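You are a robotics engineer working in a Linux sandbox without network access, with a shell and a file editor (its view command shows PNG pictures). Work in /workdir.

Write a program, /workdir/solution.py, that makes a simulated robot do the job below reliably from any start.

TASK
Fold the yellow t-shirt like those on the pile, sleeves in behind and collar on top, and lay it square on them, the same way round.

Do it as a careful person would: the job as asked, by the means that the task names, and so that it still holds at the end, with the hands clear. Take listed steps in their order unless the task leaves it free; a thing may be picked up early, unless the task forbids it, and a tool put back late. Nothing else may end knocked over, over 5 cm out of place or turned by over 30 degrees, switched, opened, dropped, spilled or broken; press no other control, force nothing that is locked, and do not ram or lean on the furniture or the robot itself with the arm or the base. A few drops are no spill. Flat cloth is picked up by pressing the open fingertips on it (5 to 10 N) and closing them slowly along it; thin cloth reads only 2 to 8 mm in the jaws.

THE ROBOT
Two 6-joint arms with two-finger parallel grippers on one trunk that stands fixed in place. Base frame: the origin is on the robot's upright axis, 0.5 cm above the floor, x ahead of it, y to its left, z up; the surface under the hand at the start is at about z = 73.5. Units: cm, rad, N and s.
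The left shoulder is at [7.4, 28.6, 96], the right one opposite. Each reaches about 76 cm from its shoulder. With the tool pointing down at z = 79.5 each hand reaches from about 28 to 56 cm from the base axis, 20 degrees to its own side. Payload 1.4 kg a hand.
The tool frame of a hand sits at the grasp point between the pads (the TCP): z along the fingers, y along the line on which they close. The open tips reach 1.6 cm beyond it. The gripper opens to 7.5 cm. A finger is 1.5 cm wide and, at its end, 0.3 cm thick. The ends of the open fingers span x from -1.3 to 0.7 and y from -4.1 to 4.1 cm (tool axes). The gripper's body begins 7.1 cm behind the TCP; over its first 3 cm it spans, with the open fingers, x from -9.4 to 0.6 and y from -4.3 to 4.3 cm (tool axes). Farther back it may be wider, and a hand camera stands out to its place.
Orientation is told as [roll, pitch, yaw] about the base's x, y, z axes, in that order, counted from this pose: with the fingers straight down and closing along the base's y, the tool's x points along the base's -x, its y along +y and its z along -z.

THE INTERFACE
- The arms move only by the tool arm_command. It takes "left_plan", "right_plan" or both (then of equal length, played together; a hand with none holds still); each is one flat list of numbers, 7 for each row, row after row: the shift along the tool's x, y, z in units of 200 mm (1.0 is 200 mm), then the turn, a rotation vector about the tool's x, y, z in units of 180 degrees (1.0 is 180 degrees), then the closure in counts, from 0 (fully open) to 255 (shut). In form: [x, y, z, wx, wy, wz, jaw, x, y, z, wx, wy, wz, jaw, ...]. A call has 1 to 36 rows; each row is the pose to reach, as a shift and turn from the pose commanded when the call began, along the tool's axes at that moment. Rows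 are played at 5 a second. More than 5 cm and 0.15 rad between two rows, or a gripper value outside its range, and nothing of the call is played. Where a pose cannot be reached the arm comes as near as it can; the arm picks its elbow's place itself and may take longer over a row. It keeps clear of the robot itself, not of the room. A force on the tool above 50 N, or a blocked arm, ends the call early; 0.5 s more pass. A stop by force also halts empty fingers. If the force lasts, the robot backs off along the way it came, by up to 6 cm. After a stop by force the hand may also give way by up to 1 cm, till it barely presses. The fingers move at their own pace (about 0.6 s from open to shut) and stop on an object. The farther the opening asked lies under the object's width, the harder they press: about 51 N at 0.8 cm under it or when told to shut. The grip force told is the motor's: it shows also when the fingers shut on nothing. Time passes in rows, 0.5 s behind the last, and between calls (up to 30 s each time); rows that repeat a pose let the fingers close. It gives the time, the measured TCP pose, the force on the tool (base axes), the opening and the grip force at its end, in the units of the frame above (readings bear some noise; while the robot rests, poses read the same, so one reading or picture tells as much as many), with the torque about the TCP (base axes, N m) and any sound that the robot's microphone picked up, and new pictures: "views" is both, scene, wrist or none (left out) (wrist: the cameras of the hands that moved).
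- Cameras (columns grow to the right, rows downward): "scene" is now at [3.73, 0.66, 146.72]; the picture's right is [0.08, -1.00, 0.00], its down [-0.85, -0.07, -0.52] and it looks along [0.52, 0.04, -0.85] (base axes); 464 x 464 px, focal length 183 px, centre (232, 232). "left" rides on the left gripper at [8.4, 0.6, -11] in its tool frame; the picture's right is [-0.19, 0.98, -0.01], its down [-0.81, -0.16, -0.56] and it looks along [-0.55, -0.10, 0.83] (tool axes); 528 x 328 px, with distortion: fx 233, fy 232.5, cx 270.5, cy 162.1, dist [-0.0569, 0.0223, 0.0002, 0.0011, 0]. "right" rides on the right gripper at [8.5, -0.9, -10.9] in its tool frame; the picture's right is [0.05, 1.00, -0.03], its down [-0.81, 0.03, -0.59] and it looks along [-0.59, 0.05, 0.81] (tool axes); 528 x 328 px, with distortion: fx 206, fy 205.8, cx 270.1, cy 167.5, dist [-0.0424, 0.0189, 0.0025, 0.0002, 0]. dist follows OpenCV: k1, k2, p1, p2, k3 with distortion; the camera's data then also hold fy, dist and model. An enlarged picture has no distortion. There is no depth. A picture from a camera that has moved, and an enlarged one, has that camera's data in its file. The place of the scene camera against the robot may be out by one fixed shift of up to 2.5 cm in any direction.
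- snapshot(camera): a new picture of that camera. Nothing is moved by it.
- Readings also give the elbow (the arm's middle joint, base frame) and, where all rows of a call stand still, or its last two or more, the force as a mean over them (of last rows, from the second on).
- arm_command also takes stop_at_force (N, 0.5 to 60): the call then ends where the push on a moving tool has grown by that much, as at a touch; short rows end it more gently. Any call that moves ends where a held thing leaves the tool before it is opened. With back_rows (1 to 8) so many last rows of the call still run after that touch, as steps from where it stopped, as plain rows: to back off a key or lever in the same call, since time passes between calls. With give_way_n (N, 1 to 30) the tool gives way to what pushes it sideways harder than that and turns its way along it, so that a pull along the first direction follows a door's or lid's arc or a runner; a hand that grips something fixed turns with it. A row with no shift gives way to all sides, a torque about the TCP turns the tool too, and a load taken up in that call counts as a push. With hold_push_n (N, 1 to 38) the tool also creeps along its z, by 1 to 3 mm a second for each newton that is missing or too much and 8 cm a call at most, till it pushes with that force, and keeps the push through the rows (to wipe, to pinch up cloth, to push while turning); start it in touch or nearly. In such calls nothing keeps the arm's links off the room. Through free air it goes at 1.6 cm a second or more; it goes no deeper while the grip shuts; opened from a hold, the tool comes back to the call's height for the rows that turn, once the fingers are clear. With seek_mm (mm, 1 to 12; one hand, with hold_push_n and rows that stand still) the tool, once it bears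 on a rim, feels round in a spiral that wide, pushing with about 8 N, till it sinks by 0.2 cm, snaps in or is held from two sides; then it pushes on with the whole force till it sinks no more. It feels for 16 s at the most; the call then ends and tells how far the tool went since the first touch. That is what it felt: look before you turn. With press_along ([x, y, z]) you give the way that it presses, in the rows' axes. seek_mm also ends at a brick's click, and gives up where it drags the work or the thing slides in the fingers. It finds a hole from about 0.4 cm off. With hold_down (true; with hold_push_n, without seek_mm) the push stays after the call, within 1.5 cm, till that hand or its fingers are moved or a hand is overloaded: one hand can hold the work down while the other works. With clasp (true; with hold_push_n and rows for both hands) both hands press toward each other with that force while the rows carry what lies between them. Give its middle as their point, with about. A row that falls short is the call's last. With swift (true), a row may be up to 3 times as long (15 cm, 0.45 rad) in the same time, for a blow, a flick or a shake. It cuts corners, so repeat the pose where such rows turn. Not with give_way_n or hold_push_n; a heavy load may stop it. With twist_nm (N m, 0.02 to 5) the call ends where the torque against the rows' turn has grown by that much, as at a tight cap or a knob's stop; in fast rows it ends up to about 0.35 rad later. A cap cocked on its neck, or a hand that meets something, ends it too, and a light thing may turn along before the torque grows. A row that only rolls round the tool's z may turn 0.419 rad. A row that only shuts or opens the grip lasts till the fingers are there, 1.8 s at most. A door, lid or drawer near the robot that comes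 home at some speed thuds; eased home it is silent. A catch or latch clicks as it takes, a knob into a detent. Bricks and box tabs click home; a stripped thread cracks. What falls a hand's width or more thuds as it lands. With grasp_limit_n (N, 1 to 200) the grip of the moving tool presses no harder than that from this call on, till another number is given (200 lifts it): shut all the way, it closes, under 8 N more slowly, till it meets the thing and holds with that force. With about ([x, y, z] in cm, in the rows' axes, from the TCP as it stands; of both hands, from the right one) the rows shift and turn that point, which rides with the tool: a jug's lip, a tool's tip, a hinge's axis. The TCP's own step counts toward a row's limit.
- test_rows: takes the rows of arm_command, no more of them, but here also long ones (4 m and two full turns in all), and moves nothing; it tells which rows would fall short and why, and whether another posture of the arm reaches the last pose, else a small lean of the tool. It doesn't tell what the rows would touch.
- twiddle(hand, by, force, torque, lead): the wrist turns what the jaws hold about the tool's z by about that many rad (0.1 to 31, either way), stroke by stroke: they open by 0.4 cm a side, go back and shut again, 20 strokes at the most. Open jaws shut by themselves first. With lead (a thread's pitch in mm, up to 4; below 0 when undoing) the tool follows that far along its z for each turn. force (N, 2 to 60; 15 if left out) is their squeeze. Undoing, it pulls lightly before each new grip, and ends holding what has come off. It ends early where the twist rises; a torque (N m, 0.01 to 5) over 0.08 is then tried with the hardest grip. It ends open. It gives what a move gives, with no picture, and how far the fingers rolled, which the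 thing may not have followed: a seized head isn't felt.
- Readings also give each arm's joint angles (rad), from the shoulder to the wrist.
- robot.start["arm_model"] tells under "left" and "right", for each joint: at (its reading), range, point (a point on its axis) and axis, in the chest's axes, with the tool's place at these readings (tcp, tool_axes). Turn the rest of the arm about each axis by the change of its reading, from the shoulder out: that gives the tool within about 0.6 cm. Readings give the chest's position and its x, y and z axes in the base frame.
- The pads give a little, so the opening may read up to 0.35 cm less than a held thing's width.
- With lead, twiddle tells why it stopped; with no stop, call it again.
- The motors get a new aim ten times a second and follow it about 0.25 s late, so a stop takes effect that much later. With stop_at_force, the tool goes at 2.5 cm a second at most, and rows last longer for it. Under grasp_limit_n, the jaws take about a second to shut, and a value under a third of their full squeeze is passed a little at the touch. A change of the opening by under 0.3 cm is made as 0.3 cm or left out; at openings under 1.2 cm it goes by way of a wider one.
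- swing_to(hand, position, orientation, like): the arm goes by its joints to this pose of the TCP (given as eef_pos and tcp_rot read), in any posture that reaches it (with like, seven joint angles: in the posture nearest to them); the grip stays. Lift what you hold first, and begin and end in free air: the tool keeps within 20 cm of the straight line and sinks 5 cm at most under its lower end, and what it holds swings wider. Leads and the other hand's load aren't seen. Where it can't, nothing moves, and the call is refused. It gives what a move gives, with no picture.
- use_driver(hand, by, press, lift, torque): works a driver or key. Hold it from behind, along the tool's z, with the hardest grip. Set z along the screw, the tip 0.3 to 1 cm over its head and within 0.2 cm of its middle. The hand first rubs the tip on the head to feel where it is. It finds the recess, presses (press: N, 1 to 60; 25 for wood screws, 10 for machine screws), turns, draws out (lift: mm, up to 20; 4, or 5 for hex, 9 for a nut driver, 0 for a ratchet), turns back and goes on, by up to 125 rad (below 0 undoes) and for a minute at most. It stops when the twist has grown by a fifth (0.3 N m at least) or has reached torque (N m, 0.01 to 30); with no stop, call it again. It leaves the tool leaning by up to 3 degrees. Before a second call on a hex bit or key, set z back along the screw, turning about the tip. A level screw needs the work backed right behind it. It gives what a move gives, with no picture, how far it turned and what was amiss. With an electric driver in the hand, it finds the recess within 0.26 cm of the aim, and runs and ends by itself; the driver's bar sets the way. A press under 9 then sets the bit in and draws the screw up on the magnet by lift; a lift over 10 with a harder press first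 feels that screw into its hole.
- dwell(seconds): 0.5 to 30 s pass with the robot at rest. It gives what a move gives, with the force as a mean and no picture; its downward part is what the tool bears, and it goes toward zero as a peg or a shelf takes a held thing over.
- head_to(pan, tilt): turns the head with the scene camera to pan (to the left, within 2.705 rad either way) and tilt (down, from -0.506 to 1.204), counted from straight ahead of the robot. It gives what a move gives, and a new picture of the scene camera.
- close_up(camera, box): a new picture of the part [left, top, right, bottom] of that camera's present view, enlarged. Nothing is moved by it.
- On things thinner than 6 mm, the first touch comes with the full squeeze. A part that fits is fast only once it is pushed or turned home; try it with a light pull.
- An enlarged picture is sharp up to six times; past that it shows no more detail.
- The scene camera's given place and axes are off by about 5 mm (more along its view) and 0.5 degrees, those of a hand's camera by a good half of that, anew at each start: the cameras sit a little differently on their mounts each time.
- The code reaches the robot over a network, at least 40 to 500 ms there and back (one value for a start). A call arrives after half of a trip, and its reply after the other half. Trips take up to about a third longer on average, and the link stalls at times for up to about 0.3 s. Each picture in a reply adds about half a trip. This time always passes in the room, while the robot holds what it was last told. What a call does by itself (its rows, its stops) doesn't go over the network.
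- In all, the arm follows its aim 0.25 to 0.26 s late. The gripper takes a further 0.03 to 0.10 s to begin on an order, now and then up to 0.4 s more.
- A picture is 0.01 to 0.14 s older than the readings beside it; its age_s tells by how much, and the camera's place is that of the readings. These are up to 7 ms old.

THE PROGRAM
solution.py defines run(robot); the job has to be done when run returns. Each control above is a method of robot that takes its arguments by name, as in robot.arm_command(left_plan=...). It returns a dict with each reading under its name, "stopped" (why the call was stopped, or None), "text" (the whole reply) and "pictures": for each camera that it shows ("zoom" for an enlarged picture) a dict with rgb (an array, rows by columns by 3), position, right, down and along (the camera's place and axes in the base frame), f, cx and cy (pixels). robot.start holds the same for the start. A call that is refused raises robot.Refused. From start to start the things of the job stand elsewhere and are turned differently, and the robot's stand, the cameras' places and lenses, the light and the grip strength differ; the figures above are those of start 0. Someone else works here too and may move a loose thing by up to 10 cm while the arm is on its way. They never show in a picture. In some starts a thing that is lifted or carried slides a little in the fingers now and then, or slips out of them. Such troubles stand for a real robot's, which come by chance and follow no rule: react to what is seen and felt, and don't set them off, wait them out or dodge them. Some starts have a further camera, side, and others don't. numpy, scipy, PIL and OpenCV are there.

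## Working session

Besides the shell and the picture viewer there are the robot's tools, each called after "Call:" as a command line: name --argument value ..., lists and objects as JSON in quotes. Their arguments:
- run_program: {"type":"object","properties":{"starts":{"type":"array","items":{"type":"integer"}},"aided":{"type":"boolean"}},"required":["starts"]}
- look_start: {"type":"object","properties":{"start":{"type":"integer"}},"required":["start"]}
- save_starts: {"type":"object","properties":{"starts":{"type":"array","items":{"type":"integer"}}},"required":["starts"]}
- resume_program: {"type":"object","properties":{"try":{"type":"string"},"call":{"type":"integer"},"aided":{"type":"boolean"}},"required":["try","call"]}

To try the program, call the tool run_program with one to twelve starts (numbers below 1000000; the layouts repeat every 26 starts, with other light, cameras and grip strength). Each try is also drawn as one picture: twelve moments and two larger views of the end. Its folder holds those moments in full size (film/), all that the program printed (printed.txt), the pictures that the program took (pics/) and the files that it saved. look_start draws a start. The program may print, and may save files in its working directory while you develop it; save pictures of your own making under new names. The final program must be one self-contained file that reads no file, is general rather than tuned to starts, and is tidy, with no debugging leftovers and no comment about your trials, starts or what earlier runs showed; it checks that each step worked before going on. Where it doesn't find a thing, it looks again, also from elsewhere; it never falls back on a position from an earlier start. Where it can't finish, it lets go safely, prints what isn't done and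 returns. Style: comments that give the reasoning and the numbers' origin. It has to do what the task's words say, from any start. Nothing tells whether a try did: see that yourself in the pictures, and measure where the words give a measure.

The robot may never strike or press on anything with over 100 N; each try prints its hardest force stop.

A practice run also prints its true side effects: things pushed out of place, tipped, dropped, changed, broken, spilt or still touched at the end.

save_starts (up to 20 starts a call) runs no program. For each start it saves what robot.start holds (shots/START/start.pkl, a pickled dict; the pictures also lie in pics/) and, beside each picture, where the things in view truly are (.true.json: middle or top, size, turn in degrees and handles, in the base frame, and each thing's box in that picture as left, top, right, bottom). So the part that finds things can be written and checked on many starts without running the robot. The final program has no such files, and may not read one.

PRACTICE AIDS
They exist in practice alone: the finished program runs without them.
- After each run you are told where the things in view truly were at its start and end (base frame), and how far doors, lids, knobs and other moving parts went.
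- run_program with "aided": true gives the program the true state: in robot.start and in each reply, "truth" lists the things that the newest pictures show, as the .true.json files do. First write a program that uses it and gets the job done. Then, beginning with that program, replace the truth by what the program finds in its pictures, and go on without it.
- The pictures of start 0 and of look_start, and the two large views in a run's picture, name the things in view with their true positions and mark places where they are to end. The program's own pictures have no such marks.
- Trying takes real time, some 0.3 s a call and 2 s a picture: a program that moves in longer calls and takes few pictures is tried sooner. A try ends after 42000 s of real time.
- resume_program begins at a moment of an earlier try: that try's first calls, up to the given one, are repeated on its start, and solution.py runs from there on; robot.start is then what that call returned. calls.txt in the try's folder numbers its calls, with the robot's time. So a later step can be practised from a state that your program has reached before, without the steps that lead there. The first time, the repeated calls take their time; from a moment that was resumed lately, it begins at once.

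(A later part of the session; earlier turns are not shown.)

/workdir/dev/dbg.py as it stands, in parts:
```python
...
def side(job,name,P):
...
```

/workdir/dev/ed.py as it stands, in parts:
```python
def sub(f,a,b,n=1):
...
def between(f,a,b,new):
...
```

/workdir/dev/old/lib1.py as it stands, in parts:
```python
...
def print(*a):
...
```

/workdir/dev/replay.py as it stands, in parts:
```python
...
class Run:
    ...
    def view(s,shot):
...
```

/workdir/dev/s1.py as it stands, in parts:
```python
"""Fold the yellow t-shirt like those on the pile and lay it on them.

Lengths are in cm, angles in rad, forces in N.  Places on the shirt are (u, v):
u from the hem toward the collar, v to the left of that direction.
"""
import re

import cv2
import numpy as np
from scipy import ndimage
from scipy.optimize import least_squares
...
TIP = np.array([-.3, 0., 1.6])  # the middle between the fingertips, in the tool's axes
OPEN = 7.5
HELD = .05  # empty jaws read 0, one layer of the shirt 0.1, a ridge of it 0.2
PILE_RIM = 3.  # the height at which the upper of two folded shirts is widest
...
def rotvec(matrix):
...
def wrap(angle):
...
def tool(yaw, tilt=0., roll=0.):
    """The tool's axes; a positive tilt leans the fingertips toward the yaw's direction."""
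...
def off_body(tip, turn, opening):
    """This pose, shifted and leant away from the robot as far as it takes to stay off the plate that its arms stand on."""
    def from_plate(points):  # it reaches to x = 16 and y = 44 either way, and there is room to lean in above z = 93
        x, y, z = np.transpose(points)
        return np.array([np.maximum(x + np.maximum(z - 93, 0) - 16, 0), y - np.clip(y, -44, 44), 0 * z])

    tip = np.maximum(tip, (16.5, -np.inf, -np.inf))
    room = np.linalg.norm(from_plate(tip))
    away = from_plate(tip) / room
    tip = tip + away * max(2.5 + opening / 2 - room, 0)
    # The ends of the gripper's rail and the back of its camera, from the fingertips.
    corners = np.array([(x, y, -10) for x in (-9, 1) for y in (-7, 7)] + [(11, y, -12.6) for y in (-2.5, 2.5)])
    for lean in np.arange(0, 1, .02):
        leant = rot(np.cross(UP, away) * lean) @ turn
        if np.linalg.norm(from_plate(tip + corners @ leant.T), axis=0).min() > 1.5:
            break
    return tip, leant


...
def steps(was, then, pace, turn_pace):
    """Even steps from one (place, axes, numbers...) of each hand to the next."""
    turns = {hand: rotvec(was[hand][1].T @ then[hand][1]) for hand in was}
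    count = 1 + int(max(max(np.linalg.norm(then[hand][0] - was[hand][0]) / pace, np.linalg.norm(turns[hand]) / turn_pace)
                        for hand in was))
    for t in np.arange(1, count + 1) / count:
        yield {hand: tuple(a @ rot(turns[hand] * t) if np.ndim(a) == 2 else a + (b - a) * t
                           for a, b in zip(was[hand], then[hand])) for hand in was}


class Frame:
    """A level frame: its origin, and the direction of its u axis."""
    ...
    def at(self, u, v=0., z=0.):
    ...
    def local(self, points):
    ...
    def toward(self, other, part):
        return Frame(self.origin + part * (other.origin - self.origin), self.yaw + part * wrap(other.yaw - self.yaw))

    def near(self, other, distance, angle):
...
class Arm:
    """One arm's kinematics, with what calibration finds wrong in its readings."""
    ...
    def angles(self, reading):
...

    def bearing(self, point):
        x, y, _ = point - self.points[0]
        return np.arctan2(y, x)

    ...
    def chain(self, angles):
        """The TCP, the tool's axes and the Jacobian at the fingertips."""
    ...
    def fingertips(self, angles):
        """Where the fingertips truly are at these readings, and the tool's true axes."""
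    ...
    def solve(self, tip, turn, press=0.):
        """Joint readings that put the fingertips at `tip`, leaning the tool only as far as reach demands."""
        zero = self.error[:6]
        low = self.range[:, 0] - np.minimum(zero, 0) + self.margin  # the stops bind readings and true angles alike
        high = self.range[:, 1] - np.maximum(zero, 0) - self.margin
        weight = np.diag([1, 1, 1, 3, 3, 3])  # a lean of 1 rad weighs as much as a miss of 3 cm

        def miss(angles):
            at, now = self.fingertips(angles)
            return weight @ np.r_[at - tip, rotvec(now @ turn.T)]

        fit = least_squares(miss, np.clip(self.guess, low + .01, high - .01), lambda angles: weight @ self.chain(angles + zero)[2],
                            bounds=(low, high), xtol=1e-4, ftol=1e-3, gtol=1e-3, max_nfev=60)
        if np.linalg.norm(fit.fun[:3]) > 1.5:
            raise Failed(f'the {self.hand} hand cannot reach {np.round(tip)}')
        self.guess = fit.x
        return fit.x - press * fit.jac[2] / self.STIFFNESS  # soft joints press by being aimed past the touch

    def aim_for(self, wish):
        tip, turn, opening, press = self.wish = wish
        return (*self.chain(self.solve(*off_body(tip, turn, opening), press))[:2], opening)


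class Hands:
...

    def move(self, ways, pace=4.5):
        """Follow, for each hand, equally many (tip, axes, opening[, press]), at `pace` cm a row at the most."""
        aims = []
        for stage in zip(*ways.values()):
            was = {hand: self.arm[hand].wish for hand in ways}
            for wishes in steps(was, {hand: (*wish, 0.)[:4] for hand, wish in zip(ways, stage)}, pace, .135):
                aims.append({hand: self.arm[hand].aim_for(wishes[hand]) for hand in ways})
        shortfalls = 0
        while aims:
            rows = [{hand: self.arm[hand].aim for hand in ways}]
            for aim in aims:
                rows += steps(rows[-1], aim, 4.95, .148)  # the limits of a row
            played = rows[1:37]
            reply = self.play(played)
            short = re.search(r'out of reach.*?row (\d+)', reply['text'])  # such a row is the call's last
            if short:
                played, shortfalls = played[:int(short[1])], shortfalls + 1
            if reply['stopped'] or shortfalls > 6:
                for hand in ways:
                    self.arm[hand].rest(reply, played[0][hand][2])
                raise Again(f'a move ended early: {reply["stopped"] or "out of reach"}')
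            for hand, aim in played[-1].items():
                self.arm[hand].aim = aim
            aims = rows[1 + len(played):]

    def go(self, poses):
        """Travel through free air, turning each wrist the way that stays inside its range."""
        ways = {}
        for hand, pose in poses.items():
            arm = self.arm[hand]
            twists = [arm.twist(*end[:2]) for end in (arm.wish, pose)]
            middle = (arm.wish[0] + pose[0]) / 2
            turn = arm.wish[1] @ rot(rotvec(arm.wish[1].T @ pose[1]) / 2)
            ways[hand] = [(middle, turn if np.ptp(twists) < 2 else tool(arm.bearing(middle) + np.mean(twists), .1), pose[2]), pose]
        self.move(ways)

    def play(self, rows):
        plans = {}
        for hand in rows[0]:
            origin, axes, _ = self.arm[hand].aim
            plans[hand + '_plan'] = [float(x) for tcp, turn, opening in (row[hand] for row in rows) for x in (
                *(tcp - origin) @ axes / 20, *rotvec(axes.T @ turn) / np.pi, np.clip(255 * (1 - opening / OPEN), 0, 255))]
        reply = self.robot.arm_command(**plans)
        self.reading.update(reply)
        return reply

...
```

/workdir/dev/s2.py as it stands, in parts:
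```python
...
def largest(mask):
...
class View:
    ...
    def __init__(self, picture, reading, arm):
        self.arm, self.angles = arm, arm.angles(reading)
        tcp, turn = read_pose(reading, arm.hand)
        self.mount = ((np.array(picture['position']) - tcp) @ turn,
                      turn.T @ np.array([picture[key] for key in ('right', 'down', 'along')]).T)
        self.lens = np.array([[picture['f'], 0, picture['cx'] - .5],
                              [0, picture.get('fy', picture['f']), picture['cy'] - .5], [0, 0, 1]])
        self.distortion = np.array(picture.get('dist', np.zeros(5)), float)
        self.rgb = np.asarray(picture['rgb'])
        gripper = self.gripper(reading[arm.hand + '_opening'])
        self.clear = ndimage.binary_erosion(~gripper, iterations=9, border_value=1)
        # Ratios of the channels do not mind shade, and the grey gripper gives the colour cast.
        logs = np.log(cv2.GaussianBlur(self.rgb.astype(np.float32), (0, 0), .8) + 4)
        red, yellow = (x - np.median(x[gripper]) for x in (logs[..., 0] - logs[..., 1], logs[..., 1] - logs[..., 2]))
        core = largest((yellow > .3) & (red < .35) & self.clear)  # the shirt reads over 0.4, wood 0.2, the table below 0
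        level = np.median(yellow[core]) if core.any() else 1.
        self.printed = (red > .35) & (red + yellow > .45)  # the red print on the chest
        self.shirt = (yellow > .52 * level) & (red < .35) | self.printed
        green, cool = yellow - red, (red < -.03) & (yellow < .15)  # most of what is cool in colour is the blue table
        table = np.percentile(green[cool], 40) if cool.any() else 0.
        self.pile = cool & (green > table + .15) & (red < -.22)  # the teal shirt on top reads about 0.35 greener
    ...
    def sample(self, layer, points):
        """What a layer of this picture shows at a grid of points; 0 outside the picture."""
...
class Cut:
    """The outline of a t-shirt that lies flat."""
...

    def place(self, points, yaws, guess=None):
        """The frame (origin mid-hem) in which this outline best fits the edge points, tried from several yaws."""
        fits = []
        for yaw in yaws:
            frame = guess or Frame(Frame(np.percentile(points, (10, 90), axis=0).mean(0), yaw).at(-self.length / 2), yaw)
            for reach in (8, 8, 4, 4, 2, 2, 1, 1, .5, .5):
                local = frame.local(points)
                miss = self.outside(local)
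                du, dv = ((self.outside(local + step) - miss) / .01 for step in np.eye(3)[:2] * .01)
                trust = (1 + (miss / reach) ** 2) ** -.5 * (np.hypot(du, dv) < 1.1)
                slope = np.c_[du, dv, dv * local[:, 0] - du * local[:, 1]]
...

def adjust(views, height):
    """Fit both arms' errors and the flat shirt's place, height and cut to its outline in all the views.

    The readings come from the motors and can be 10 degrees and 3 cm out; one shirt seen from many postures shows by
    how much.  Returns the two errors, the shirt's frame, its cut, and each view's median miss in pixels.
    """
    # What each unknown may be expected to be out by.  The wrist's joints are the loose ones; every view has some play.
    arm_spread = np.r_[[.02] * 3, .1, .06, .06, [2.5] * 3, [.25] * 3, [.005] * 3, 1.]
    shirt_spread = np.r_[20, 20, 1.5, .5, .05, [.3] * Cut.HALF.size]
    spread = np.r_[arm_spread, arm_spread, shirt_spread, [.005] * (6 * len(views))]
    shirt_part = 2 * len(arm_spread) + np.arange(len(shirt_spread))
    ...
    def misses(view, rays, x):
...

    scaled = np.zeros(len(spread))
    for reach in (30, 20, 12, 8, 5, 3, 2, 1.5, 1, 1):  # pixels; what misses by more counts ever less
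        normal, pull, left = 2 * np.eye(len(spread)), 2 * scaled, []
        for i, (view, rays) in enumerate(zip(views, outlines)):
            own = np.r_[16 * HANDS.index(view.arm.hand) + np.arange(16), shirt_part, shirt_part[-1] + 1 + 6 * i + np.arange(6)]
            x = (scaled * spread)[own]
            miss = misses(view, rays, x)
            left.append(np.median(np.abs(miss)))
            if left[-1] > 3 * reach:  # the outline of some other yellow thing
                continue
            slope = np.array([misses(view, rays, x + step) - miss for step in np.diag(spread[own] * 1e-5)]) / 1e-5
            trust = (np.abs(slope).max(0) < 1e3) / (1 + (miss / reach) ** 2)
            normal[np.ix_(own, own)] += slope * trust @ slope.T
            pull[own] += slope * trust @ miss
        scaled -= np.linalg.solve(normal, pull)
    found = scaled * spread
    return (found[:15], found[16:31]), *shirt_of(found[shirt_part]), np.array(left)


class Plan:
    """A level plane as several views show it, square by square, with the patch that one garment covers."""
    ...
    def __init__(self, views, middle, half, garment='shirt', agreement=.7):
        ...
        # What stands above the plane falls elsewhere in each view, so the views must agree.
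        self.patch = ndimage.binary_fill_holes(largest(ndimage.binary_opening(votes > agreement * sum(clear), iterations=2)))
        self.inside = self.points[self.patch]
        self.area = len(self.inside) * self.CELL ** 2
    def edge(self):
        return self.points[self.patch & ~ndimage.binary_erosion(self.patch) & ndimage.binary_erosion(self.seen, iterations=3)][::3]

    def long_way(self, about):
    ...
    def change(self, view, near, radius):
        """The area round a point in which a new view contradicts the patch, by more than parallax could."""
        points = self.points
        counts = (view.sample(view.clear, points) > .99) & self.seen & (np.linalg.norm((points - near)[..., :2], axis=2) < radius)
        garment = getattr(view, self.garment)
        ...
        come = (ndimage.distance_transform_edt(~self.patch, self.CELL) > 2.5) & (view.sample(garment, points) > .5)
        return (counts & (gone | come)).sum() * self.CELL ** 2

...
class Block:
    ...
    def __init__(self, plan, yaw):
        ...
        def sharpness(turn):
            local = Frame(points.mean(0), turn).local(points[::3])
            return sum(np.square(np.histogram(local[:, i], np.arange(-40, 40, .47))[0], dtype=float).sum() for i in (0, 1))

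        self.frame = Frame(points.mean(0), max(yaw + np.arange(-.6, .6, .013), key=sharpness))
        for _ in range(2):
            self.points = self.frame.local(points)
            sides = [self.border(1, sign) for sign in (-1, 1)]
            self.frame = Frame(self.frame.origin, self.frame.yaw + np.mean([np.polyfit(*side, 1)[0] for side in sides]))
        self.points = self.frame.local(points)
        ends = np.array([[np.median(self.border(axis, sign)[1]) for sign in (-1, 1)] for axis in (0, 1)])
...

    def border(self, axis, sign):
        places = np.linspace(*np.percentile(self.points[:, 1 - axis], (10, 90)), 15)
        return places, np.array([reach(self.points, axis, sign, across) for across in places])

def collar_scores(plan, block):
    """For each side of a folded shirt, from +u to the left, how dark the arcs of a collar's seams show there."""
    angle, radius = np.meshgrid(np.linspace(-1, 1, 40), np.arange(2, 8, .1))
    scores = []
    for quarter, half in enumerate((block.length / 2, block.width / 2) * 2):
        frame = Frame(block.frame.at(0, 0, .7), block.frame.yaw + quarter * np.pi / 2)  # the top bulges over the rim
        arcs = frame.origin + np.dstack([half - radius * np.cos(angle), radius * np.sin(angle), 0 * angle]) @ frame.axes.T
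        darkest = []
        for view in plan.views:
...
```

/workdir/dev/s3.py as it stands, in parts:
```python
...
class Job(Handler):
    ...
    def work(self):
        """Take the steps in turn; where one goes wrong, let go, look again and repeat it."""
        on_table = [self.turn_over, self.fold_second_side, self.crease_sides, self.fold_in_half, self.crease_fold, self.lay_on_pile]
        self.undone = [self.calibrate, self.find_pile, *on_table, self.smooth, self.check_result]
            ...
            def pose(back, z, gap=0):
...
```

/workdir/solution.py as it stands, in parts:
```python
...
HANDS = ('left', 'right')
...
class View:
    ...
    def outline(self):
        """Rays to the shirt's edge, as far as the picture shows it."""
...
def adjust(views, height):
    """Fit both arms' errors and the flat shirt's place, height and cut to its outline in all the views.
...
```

```bash
cd /workdir/dev && diff ../runs/033_start52/solution.py ../runs/032_start52/solution.py | head -80; cat > cal5.py <<'E'
from replay import *
import sys,time
for name in sys.argv[1:]:
    r=Run(name); old={h:r.arm[h].error.copy() for h in HANDS}
    for h in HANDS: r.arm[h].error=np.zeros(15)
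    views=[r.view(s) for s in r.shots[:18]]; views=[v for v in views if len(v.outline())>30]
    e,sh,cut,m=adjust(views,73.5); print(name,len(views),sh.origin,cut.length,'\n  ',np.degrees(e[1][:6]),e[1][6:12],np.degrees(e[1][12:]),'\n  ',m[9:])
E
python cal5.py 032_start52 033_start52 033_start0 035_start78
```

```text
418,420d417
<             left.append(np.median(np.abs(miss)))
<             if left[-1] > 3 * reach:  # the outline of some other yellow thing
<                 continue
424a422
>             left.append(np.median(np.abs(miss)))
547c545
<             self.go({'right': (Frame(middle, yaw).at(-5.5, 0, 19), tool(yaw, -.15), OPEN)})
---
>             self.go({'right': (Frame(middle, yaw).at(-4, 0, 19), tool(yaw, -.05), OPEN)})
567c565
<     def pinch(self, plan, spots, outward, opening, least=.12, thickness=0., follow=.5):
---
>     def pinch(self, plan, spots, outward, opening, least=.12, thickness=0.):
578c576
<             self.move({hand: [(point + outward * (gap - opening) * follow, turn, gap, 8 + attempt) for gap in gaps]
---
>             self.move({hand: [(point + outward * (gap - opening) / 2, turn, gap, 8 + attempt) for gap in gaps]
869c867
<         grip = reach(bundle.points, 0, -1, 0) + [6.6, 6.2][VAR]  # deep enough to catch the sleeves, which else swing out
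---
>         grip = reach(bundle.points, 0, -1, 0) + 5.6  # deep enough to catch the sleeves, which else swing out
876c874
<         self.pinch(self.plan, {'right': (here.origin, tool(here.yaw + quarter))}, -here.u, OPEN, least=.25, thickness=.6, follow=[.5, .68][VAR])
---
>         self.pinch(self.plan, {'right': (here.origin, tool(here.yaw + quarter))}, -here.u, OPEN, least=.25, thickness=.6)
1009,1010c1007
<     global VAR
<     spy=Spy(robot); VAR=VARS.get(tuple(robot.start['left_eef_pos'][:2]),0)
---
>     spy=Spy(robot)
1022d1018
< VARS={(32.66, 7.09): 0, (26.92, 4.16): 0, (32.05, 8.93): 0, (30.75, 13.39): 0, (35.78, 16.88): 0, (31.9, 9.33): 0, (29.24, 16.14): 1, (35.11, 18.19): 1, (36.99, 19.57): 1, (31.41, 10.91): 1, (26.86, 4.27): 1, (26.99, 3.66): 1}
032_start52 18 [26.42 -3.01 73.89] 39.36231676340402 
   [ 0.73  0.2  -3.11 13.85 -2.74  0.51] [ 1.29 -1.02 -2.   -0.05  0.41 -0.21] [ 0.39 -0.22 -0.11] 
   [0.3  0.31 0.35 0.35 0.32 0.33 0.25 0.45 0.27]
033_start52 18 [26.3  -2.79 73.69] 39.59772898052761 
   [ 1.28 -0.4  -1.84 12.65 -2.56  1.7 ] [ 1.17 -1.39 -1.48 -0.1   0.35  0.14] [ 0.13 -0.17 -0.09] 
   [0.4  0.27 0.36 0.42 0.21 0.26 0.3  0.36 0.29]
033_start0 18 [26.33 -2.8  73.76] 39.898334689160855 
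   [ 1.28 -0.62 -2.31 12.98 -2.51  2.04] [ 1.1  -1.4  -1.46  0.12  0.48  0.11] [-0.07  0.2  -0.13] 
   [0.28 0.27 0.44 0.32 0.28 0.31 0.37 0.38 0.28]
035_start78 18 [26.7  -3.1  74.15] 39.23593485297622 
   [ 0.31 -0.69 -3.97 15.31 -2.92  0.25] [ 1.48 -0.73 -2.8  -0.23  0.42 -0.31] [ 0.49 -0.36 -0.12] 
   [0.31 0.31 0.33 0.37 0.86 0.33 0.27 0.47 0.23]
```

```bash
cd /workdir/dev && cat > cal6.py <<'E'
from replay import *
import replay,sys,time,inspect
src=open('s2.py').read(); src=src[src.index('def adjust'):src.index('class Plan')]
V={'base':src,
 'long':src.replace('(30, 20, 12, 8, 5, 3, 2, 1.5, 1, 1)','(30,30,20,20,12,12,8,8,5,5,3,3,2,2,1.5,1.5,1,1,1,1,1)'),
 'noskip':src.replace('> 3 * reach','> 300 * reach'),
}
for name in sys.argv[1:]:
    r=Run(name)
    for h in HANDS: r.arm[h].error=np.zeros(15)
    views=[r.view(s) for s in r.shots[:18]]; views=[v for v in views if len(v.outline())>30]
    print(name,[len(v.outline()) for v in views[9:]])
    for k,s in V.items():
        exec(s,replay.__dict__); e,sh,cut,m=replay.adjust(views,73.5); print('  ',k.ljust(7),sh.origin,round(cut.length,1),np.degrees(e[1][:6]),e[1][6:9],m[9:].round(1))
E
python cal6.py 032_start52 033_start52 035_start78
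python - <<'E'
import cv2,glob,numpy as np
rows=[]
for r in ('035_start78','033_start52'):
    f=sorted(glob.glob(f'/workdir/runs/{r}/pics/*_right.png'))[1:10]
    ims=[cv2.resize(cv2.imread(x),(330,205)) for x in f]+[np.zeros((205,330,3),np.uint8)]
    rows+= [np.hstack(ims[:5]),np.hstack(ims[5:])]
cv2.imwrite('/workdir/dev/v.png',np.vstack(rows[:2]))
E
```

```text
032_start52 [51, 172, 132, 129, 104, 160, 141, 141, 108]
   base    [26.42 -3.01 73.89] 39.4 [ 0.73  0.2  -3.11 13.85 -2.74  0.51] [ 1.29 -1.02 -2.  ] [0.3 0.3 0.4 0.3 0.3 0.3 0.3 0.4 0.3]
   long    [26.46 -3.01 73.81] 39.6 [ 0.84  0.26 -3.3  13.93 -2.64  0.7 ] [ 1.32 -1.08 -2.05] [0.3 0.3 0.4 0.3 0.3 0.3 0.2 0.4 0.3]
   noskip  [26.42 -3.01 73.89] 39.4 [ 0.73  0.2  -3.11 13.85 -2.74  0.51] [ 1.29 -1.02 -2.  ] [0.3 0.3 0.4 0.3 0.3 0.3 0.3 0.4 0.3]
033_start52 [54, 172, 132, 127, 104, 124, 142, 122, 108]
   base    [26.3  -2.79 73.69] 39.6 [ 1.28 -0.4  -1.84 12.65 -2.56  1.7 ] [ 1.17 -1.39 -1.48] [0.4 0.3 0.4 0.4 0.2 0.3 0.3 0.4 0.3]
   long    [26.29 -2.8  73.67] 39.6 [ 1.33 -0.33 -1.89 12.66 -2.52  1.79] [ 1.16 -1.43 -1.48] [0.4 0.3 0.4 0.4 0.2 0.3 0.3 0.4 0.3]
   noskip  [26.3  -2.79 73.69] 39.6 [ 1.28 -0.4  -1.84 12.65 -2.56  1.7 ] [ 1.17 -1.39 -1.48] [0.4 0.3 0.4 0.4 0.2 0.3 0.3 0.4 0.3]
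035_start78 [83, 122, 114, 112, 70, 184, 118, 135, 113]
   base    [26.7  -3.1  74.15] 39.2 [ 0.31 -0.69 -3.97 15.31 -2.92  0.25] [ 1.48 -0.73 -2.8 ] [0.3 0.3 0.3 0.4 0.9 0.3 0.3 0.5 0.2]
   long    [26.56 -3.15 73.99] 39.4 [ 0.54 -0.52 -3.45 14.8  -2.72  0.75] [ 1.48 -0.86 -2.61] [0.3 0.3 0.4 0.4 0.3 0.3 0.3 0.4 0.3]
   noskip  [26.7  -3.1  74.15] 39.2 [ 0.31 -0.69 -3.97 15.31 -2.92  0.25] [ 1.48 -0.73 -2.8 ] [0.3 0.3 0.3 0.4 0.9 0.3 0.3 0.5 0.2]
```

View /workdir/dev/v.png

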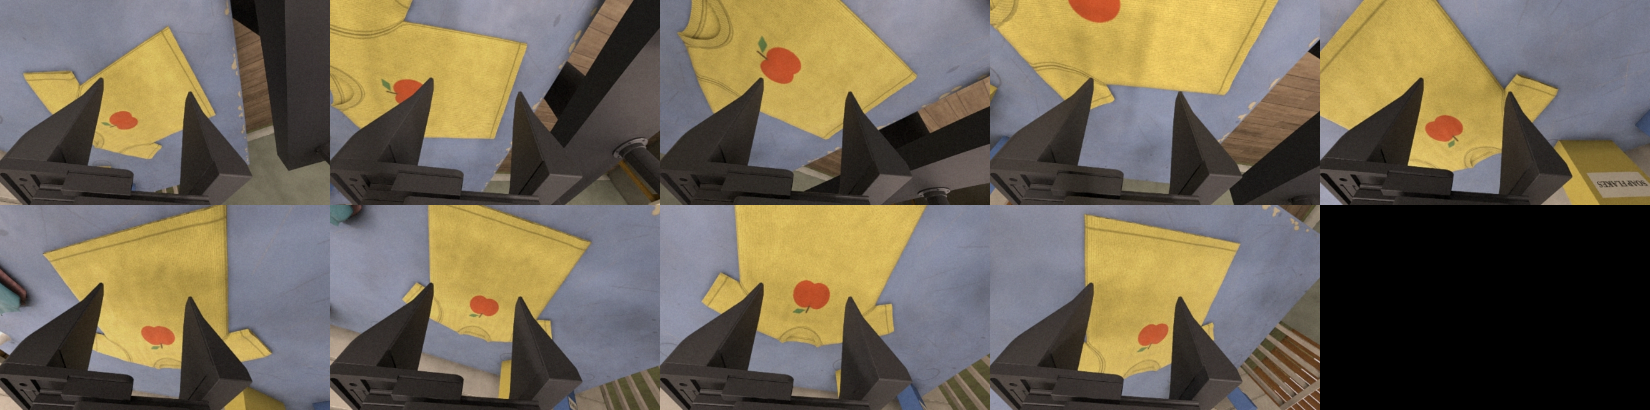

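```bash
cd /workdir/dev && cat > cal6.py <<'E'
from replay import *
import replay,sys,time,inspect
src=open('s2.py').read(); src=src[src.index('def adjust'):src.index('class Plan')]
L=src.replace('(30, 20, 12, 8, 5, 3, 2, 1.5, 1, 1)','(30,20,12,12,8,8,5,5,3,3,2,2,1.5,1.5,1.5)')
V={'base':src,
 'gm':L.replace('(1 + (miss / reach) ** 2)','(1 + (miss / reach) ** 2)**2'),
 'gm2':L.replace('(1 + (miss / reach) ** 2)','(1 + (miss / reach) ** 2)**2').replace('2 * np.eye(len(spread)), 2 * scaled','5 * np.eye(len(spread)), 5 * scaled'),
 'gm3':L.replace('(1 + (miss / reach) ** 2)','(1 + (miss / reach) ** 2)**2').replace('[.02] * 3, .1,','[.015] * 3, .15,'),
}
for name in sys.argv[1:]:
    r=Run(name)
    for h in HANDS: r.arm[h].error=np.zeros(15)
    views=[r.view(s) for s in r.shots[:18]]; views=[v for v in views if len(v.outline())>30]
    print(name,[len(v.outline()) for v in views[9:]])
    x=[x for x in r.rec if x['tag'] in('fold_second_side/pinch','fold_in_half/pinch')]
    for k,s in V.items():
        exec(s,replay.__dict__); e,sh,cut,m=replay.adjust(views,73.5)
        z=[]
        for h,ee in zip(HANDS,e):
            r.arm[h].error=ee; z+=[r.arm[h].fingertips(r.arm[h].angles(y))[0][2]-sh.origin[2]+.3 for y in x]; r.arm[h].error=np.zeros(15)
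        print('  ',k.ljust(7),sh.origin,round(cut.length,1),np.degrees(e[1][:6]).round(1),e[1][6:9].round(1),m[9:].max().round(1),np.round(z,1))
E
python cal6.py 032_start52 033_start52 035_start78 035_start80 035_start73
```

```text
032_start52 [51, 172, 132, 129, 104, 160, 141, 141, 108]
   base    [26.42 -3.01 73.89] 39.4 [ 0.7  0.2 -3.1 13.8 -2.7  0.5] [ 1.3 -1.  -2. ] 0.4 [ 0.8  1.1 -0.3 -0.2]
   gm      [26.44 -3.03 73.71] 39.7 [ 1.2  0.2 -2.9 13.3 -2.5  1.4] [ 1.2 -1.4 -1.7] 1.5 [1.  1.4 0.1 0.2]
   gm2     [26.18 -2.77 73.71] 39.7 [ 1.6 -0.7 -1.9 12.9 -2.5  2.4] [ 1.2 -1.5 -1.6] 2.5 [1.  1.4 0.4 0.5]
   gm3     [26.45 -2.99 73.7 ] 39.7 [ 1.1  0.  -2.3 12.9 -2.5  1.3] [ 1.2 -1.3 -1.6] 1.5 [1.  1.4 0.1 0.3]
033_start52 [54, 172, 132, 127, 104, 124, 142, 122, 108]
   base    [26.3  -2.79 73.69] 39.6 [ 1.3 -0.4 -1.8 12.7 -2.6  1.7] [ 1.2 -1.4 -1.5] 0.4 [0.9 1.4 0.3 0.6]
   gm      [26.24 -2.78 73.69] 39.6 [ 1.4 -0.6 -1.7 12.6 -2.6  1.9] [ 1.1 -1.5 -1.4] 0.5 [0.9 1.4 0.4 0.7]
   gm2     [26.18 -2.72 73.72] 39.6 [ 1.5 -0.7 -1.7 12.7 -2.6  2.3] [ 1.2 -1.5 -1.5] 0.4 [0.9 1.4 0.4 0.6]
   gm3     [26.29 -2.76 73.7 ] 39.6 [ 1.3 -0.5 -1.5 12.4 -2.6  1.7] [ 1.2 -1.4 -1.4] 0.4 [0.8 1.3 0.4 0.6]
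035_start78 [83, 122, 114, 112, 70, 184, 118, 135, 113]
   base    [26.7  -3.1  74.15] 39.2 [ 0.3 -0.7 -4.  15.3 -2.9  0.3] [ 1.5 -0.7 -2.8] 0.9 [ 0.7  1.1 -0.6 -0.5]
   gm      [26.41 -2.89 74.03] 39.5 [ 0.7 -1.8 -2.5 14.4 -3.2  1. ] [ 1.5 -1.  -2.4] 0.6 [ 0.8  1.1 -0.   0. ]
   gm2     [26.25 -2.81 73.99] 39.4 [ 1.  -1.8 -2.  14.  -3.2  1.6] [ 1.5 -1.2 -2.3] 0.7 [0.8 1.2 0.1 0.1]
   gm3     [26.41 -2.83 73.97] 39.5 [ 0.7 -1.7 -2.  13.8 -3.2  1. ] [ 1.5 -1.  -2.2] 0.6 [0.7 1.1 0.1 0.2]
035_start80 [140, 118, 110, 105, 94, 137, 99, 120, 81]
   base    [28.34  0.34 73.26] 38.7 [-0.5  1.1  0.3 -3.   0.9 -4.1] [ 0.3  0.1 -0.3] 0.4 [ 1.   1.5 -0.1  0.4]
   gm      [28.36  0.32 73.27] 38.6 [-0.4  1.1  0.3 -2.9  0.9 -4.1] [ 0.3  0.1 -0.3] 0.4 [ 1.   1.5 -0.1  0.4]
   gm2     [28.44  0.28 73.34] 38.6 [-0.6  0.9  0.2 -2.7  0.8 -4.3] [ 0.3  0.1 -0.4] 0.4 [ 0.9  1.4 -0.1  0.4]
   gm3     [28.34  0.32 73.34] 38.6 [-0.4  1.   0.3 -2.8  0.9 -4.1] [ 0.3  0.1 -0.3] 0.4 [ 0.9  1.4 -0.2  0.3]
035_start73 [139, 151, 146, 97, 107, 150, 120, 137, 104]
   base    [24.19 -1.3  73.25] 39.2 [-0.6  1.1  1.3 -7.2  0.7  0.4] [-0.9  0.3  1.1] 0.5 [0.6 0.9 0.8 1.7]
   gm      [24.22 -1.35 73.23] 39.2 [-0.7  1.2  1.2 -7.2  0.6  0.2] [-0.9  0.3  1. ] 0.5 [0.6 0.9 0.8 1.7]
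   gm2     [24.42 -1.36 73.28] 39.1 [-1.   1.3  0.7 -6.9  0.5 -0.2] [-1.   0.4  0.9] 0.5 [0.6 0.9 0.7 1.6]
   gm3     [24.18 -1.36 73.31] 39.1 [-0.6  1.1  0.8 -6.7  0.7  0.3] [-1.   0.2  0.9] 0.5 [0.5 0.9 0.8 1.6]
```

```bash
cd /workdir/dev && nproc && cat > cal7.py <<'E'
import os; os.environ['OMP_NUM_THREADS']='1'; os.environ['OPENBLAS_NUM_THREADS']='1'
from replay import *
import replay,sys,time
from multiprocessing import Pool
src=open('s2.py').read(); src=src[src.index('def adjust'):src.index('class Plan')]
L=src.replace('(30, 20, 12, 8, 5, 3, 2, 1.5, 1, 1)','(30,20,12,12,8,8,5,5,3,3,2,2,1.5,1.5,1.5)').replace('(1 + (miss / reach) ** 2)','(1 + (miss / reach) ** 2)**2')
P=lambda s,k:s.replace('2 * np.eye(len(spread)), 2 * scaled',f'{k} * np.eye(len(spread)), {k} * scaled')
W=lambda s:s.replace('[.02] * 3, .1,','[.02] * 3, .2,')
V={'base':src,'gm':L,'gm5':P(L,5),'gm5w':W(P(L,5)),'gm12w':W(P(L,12)),'gm5wv':W(P(L,5)).replace('[.005] * (6','[.008] * (6')}
def one(name):
    r=Run(name); out={}
    for h in HANDS: r.arm[h].error=np.zeros(15)
    views=[r.view(s) for s in r.shots[:18]]; views=[v for v in views if len(v.outline())>30]
    x=[[x for x in r.rec if x['tag']==t+'/pinch'][0] for t in ('turn_over','fold_second_side','fold_in_half')]
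    for k,s in V.items():
        exec(s,replay.__dict__); e,sh,cut,m=replay.adjust(views,73.5); z=[]
        for h,ee in zip(HANDS,e):
            r.arm[h].error=ee; z+=[r.arm[h].fingertips(r.arm[h].angles(y))[0][2]-sh.origin[2]+.3 for y in x]; r.arm[h].error=np.zeros(15)
        out[k]=z+[cut.length,np.percentile(m,80)]
    return out
names=[d.split('/')[-1] for n in ('032','033','035') for d in sorted(glob.glob(f'/workdir/runs/{n}_start*'))]
with Pool(4) as p: R=p.map(one,names)
for k in V:
    a=np.array([r[k] for r in R]); print(k.ljust(6),'std',a.std(0),'maxdev',np.abs(a-np.median(a,0)).max(0).round(1))
E
time python cal7.py
```

```text
2
base   std [0.24 0.25 0.3  0.34 0.3  0.44 0.26 0.03] maxdev [0.6 0.6 0.6 1.1 1.  1.4 0.8 0.1]
gm     std [0.25 0.26 0.3  0.29 0.25 0.36 0.29 0.03] maxdev [0.6 0.6 0.6 0.7 0.6 0.8 0.9 0.1]
gm5    std [0.24 0.24 0.28 0.26 0.23 0.33 0.3  0.03] maxdev [0.5 0.5 0.6 0.5 0.6 0.8 0.9 0.1]
gm5w   std [0.24 0.24 0.28 0.27 0.23 0.34 0.29 0.03] maxdev [0.6 0.5 0.6 0.6 0.6 0.8 0.9 0.1]
gm12w  std [0.24 0.24 0.28 0.24 0.23 0.3  0.31 0.04] maxdev [0.6 0.5 0.6 0.5 0.6 0.7 0.9 0.1]
gm5wv  std [0.22 0.23 0.26 0.28 0.25 0.34 0.3  0.03] maxdev [0.5 0.5 0.5 0.6 0.6 0.7 0.8 0.1]
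real	6m42.732s
user	13m12.898s
sys	0m0.803s
```

```bash
cd /workdir/dev && cat ed.py names.py; awk 'length>120 && !/#dbg$/' s1.py s2.py s3.py | wc -l
```

```text
def sub(f,a,b,n=1):
    s=open(f).read(); assert s.count(a)>=1,(f,a); assert n!=1 or s.count(a)==1,('many',a); open(f,'w').write(s.replace(a,b))
def between(f,a,b,new):
    s=open(f).read(); i=s.index(a); j=s.index(b,i) if b else len(s); open(f,'w').write(s[:i]+new+s[j:])
import dis,builtins,types,runpy
g=runpy.run_path('/workdir/solution.py'); code=compile(open('/workdir/solution.py').read(),'s','exec'); load=set(); store=set()
def walk(c):
    for i in dis.get_instructions(c):
        if i.opname=='LOAD_GLOBAL': load.add(i.argval)
        if i.opname=='STORE_GLOBAL': store.add(i.argval)
    for k in c.co_consts:
        if isinstance(k,types.CodeType): walk(k)
walk(code); print('undefined:',load-store-set(g)-set(dir(builtins)))
40
```

```bash
cd /workdir/dev && cat > tidy1.py <<'E'
from ed import *
# ---- s1
between('s1.py','"""Fold the yellow','import re','''"""Fold the yellow t-shirt like those on the pile and lay it on them.

The shirt is lifted along one fold line and laid face down, which tucks that side in.  The other side is folded
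over, then the hem, and the bundle is turned over on its way to the pile, so that the collar ends on top.
Only the hands' cameras are used: they see the work from close by and from any side.

Lengths are in cm, angles in rad, forces in N.  Places on the shirt are (u, v): u from the hem toward the collar,
v to the left of that direction.
"""
''')
sub('s1.py','OPEN = 7.5\n',"OPEN = 7.5  # the jaws' full opening\n")
sub('s1.py','''    """This pose, shifted and leant away from the robot as far as it takes to stay off the plate that its arms stand on."""
''','''    """This pose, shifted and leant away as far as it takes to stay off the plate that the arms stand on."""
''')
sub('s1.py','''    count = 1 + int(max(max(np.linalg.norm(then[hand][0] - was[hand][0]) / pace, np.linalg.norm(turns[hand]) / turn_pace)
                        for hand in was))
''','''    count = 1 + int(max(max(np.linalg.norm(then[hand][0] - was[hand][0]) / pace,
                            np.linalg.norm(turns[hand]) / turn_pace) for hand in was))
''')
sub('s1.py','''        return Frame(self.origin + part * (other.origin - self.origin), self.yaw + part * wrap(other.yaw - self.yaw))
''','''        return Frame(self.origin + part * (other.origin - self.origin), self.yaw + part * wrap(other.yaw - self.yaw))
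''')
sub('s1.py','''        fit = least_squares(miss, np.clip(self.guess, low + .01, high - .01), lambda angles: weight @ self.chain(angles + zero)[2],
                            bounds=(low, high), xtol=1e-4, ftol=1e-3, gtol=1e-3, max_nfev=60)
''','''        def slope(angles):
            return weight @ self.chain(angles + zero)[2]

        fit = least_squares(miss, np.clip(self.guess, low + .01, high - .01), slope, bounds=(low, high),
                            xtol=1e-4, ftol=1e-3, gtol=1e-3, max_nfev=60)
''')
sub('s1.py','''    def bearing(self, point):
''','''    def bearing(self, point):
        """The direction of a point from the shoulder."""
''')
sub('s1.py','''    def aim_for(self, wish):
''','''    def aim_for(self, wish):
        """The pose to command so that the fingertips truly come to the one wished for."""
''')
sub('s1.py','''            ways[hand] = [(middle, turn if np.ptp(twists) < 2 else tool(arm.bearing(middle) + np.mean(twists), .1), pose[2]), pose]
''','''            if np.ptp(twists) >= 2:  # the shorter way round might lead through the wrist's stop
                turn = tool(arm.bearing(middle) + np.mean(twists), .1)
            ways[hand] = [(middle, turn, pose[2]), pose]
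''')
sub('s1.py','''    def play(self, rows):
        plans = {}
        for hand in rows[0]:
            origin, axes, _ = self.arm[hand].aim
            plans[hand + '_plan'] = [float(x) for tcp, turn, opening in (row[hand] for row in rows) for x in (
                *(tcp - origin) @ axes / 20, *rotvec(axes.T @ turn) / np.pi, np.clip(255 * (1 - opening / OPEN), 0, 255))]
''','''    def play(self, rows):
        """Send poses as one call, in its units: 20 cm, half a turn, and 255 counts for shut."""
        plans = {}
        for hand in rows[0]:
            origin, axes, _ = self.arm[hand].aim
            plan = [(*(tcp - origin) @ axes / 20, *rotvec(axes.T @ turn) / np.pi,
                     np.clip(255 * (1 - opening / OPEN), 0, 255)) for tcp, turn, opening in (row[hand] for row in rows)]
            plans[hand + '_plan'] = np.ravel(plan).tolist()
''')
sub('s1.py','''    def move(self, ways, pace=4.5):
''','''    def touching(self, hand):
        return self.reading[hand + '_ft_force'][2] > 3  # in free air the joints' friction reads up to 2 N

    def move(self, ways, pace=4.5):
''')
# ---- s2
sub('s2.py','''        red, yellow = (x - np.median(x[gripper]) for x in (logs[..., 0] - logs[..., 1], logs[..., 1] - logs[..., 2]))
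        core = largest((yellow > .3) & (red < .35) & self.clear)  # the shirt reads over 0.4, wood 0.2, the table below 0
''','''        red, yellow = (x - np.median(x[gripper]) for x in (logs[..., 0] - logs[..., 1], logs[..., 1] - logs[..., 2]))
        # In yellow the shirt reads over 0.4, wood 0.2 and the table below 0; its edge lies at half its own level.
        core = largest((yellow > .3) & (red < .35) & self.clear)
''')
sub('s2.py','''        green, cool = yellow - red, (red < -.03) & (yellow < .15)  # most of what is cool in colour is the blue table
''','''        green, cool = yellow - red, (red < -.03) & (yellow < .15)  # most of what is cool in colour is the table
''')
sub('s2.py','''    def place(self, points, yaws, guess=None):
        """The frame (origin mid-hem) in which this outline best fits the edge points, tried from several yaws."""
        fits = []
        for yaw in yaws:
            frame = guess or Frame(Frame(np.percentile(points, (10, 90), axis=0).mean(0), yaw).at(-self.length / 2), yaw)
            for reach in (8, 8, 4, 4, 2, 2, 1, 1, .5, .5):
''','''    def place(self, points, yaws):
        """The frame (origin mid-hem) in which this outline best fits the edge points, sought from several yaws."""
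        middle, fits = np.percentile(points, (10, 90), axis=0).mean(0), []
        for yaw in yaws:
            frame = Frame(Frame(middle, yaw).at(-self.length / 2), yaw)
            for slack in (8, 8, 4, 4, 2, 2, 1, 1, .5, .5):  # what misses by more counts ever less
''')
sub('s2.py','(1 + (miss / reach) ** 2) ** -.5','(1 + (miss / slack) ** 2) ** -.5')
sub('s2.py','''    The readings come from the motors and can be 10 degrees and 3 cm out; one shirt seen from many postures shows by
    how much.  Returns''','''    The readings come from the motors and can be degrees and centimetres out; one shirt seen from many postures shows
    by how much.  Returns''')
sub('s2.py','''    # What each unknown may be expected to be out by.  The wrist's joints are the loose ones; every view has some play.
    arm_spread = np.r_[[.02] * 3, .1, .06, .06, [2.5] * 3, [.25] * 3, [.005] * 3, 1.]
    shirt_spread = np.r_[20, 20, 1.5, .5, .05, [.3] * Cut.HALF.size]
''','''    # What each unknown may be out by.  The wrist's joints are the loose ones, and every view has some play of its own.
    arm_spread = np.r_[[.02] * 3, .2, .06, .06, [2.5] * 3, [.25] * 3, [.005] * 3, 1.]  # as Arm.error, and the blur
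    shirt_spread = np.r_[20, 20, 1.5, .5, .05, [.3] * Cut.HALF.size]  # place, yaw, size, corners
''')
between('s2.py','    scaled = np.zeros(len(spread))','        scaled -= np.linalg.solve','''    scaled = np.zeros(len(spread))
    for slack in (30, 20, 12, 12, 8, 8, 5, 5, 3, 3, 2, 2, 1.5, 1.5, 1.5):  # pixels
        # Neighbouring edge points err alike, so a dozen of them weigh as much as one expectation.
        normal, pull, left = 12 * np.eye(len(spread)), 12 * scaled, []
        for i, (view, rays) in enumerate(zip(views, outlines)):
            arm_part = len(arm_spread) * HANDS.index(view.arm.hand) + np.arange(len(arm_spread))
            own = np.r_[arm_part, shirt_part, shirt_part[-1] + 1 + 6 * i + np.arange(6)]
            x = (scaled * spread)[own]
            miss = misses(view, rays, x)
            left.append(np.median(np.abs(miss)))
            # What misses by far more than the slack is the outline of some other yellow thing, and must not pull.
            if left[-1] > 3 * slack:
                continue
            slope = np.array([misses(view, rays, x + step) - miss for step in np.diag(spread[own] * 1e-5)]) / 1e-5
            trust = (np.abs(slope).max(0) < 1e3) / (1 + (miss / slack) ** 2) ** 2
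            normal[np.ix_(own, own)] += slope * trust @ slope.T
            pull[own] += slope * trust @ miss
''')
sub('s2.py','''        self.patch = ndimage.binary_fill_holes(largest(ndimage.binary_opening(votes > agreement * sum(clear), iterations=2)))
''','''        agreed = ndimage.binary_opening(votes > agreement * sum(clear), iterations=2)
        self.patch = ndimage.binary_fill_holes(largest(agreed))
''')
sub('s2.py','''        return self.points[self.patch & ~ndimage.binary_erosion(self.patch) & ndimage.binary_erosion(self.seen, iterations=3)][::3]
''','''        edge = self.patch & ~ndimage.binary_erosion(self.patch)
        return self.points[edge & ndimage.binary_erosion(self.seen, iterations=3)][::3]
''')
between('s2.py','''        points = self.points
        counts =''','''        return (counts''','''        clear, own, shirt = (view.sample(layer, self.points)
                             for layer in (view.clear, getattr(view, self.garment), view.shirt))
        counts = (clear > .99) & self.seen & (np.linalg.norm((self.points - near)[..., :2], axis=2) < radius)
        # The shirt in the hand may hide the pile.
        gone = (ndimage.distance_transform_edt(self.patch, self.CELL) > 1.5) & (np.maximum(own, shirt) < .5)
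        come = (ndimage.distance_transform_edt(~self.patch, self.CELL) > 2.5) & (own > .5)
''')
sub('s2.py','''            local = Frame(points.mean(0), turn).local(points[::3])
            return sum(np.square(np.histogram(local[:, i], np.arange(-40, 40, .47))[0], dtype=float).sum() for i in (0, 1))
''','''            local = Frame(points.mean(0), turn).local(points[::3])
            bins = np.arange(-40, 40, .47)  # no multiple of the plan's squares, which would beat against them
            return sum(np.square(np.histogram(local[:, i], bins)[0], dtype=float).sum() for i in (0, 1))
''')
sub('s2.py','''            sides = [self.border(1, sign) for sign in (-1, 1)]
            self.frame = Frame(self.frame.origin, self.frame.yaw + np.mean([np.polyfit(*side, 1)[0] for side in sides]))
''','''            slope = np.mean([np.polyfit(*self.border(1, sign), 1)[0] for sign in (-1, 1)])
            self.frame = Frame(self.frame.origin, self.frame.yaw + slope)
''')
sub('s2.py','''    def border(self, axis, sign):
''','''    def border(self, axis, sign):
        """Places along one side, without its round corners, and how far the garment reaches at each."""
''')
sub('s2.py','''    angle, radius = np.meshgrid(np.linspace(-1, 1, 40), np.arange(2, 8, .1))
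''','''    angle, radius = np.meshgrid(np.linspace(-1, 1, 40), np.arange(2, 8, .1))  # the collar is 10 to 14 cm across
''')
sub('s2.py','''        arcs = frame.origin + np.dstack([half - radius * np.cos(angle), radius * np.sin(angle), 0 * angle]) @ frame.axes.T
''','''        arcs = frame.at(half) + np.dstack([-radius * np.cos(angle), radius * np.sin(angle), 0 * angle]) @ frame.axes.T
''')
E
python tidy1.py && awk 'length>120 && !/#dbg$/ {print FILENAME": "FNR": "length}' s1.py s2.py
```

```text
s2.py: 96: 125
```

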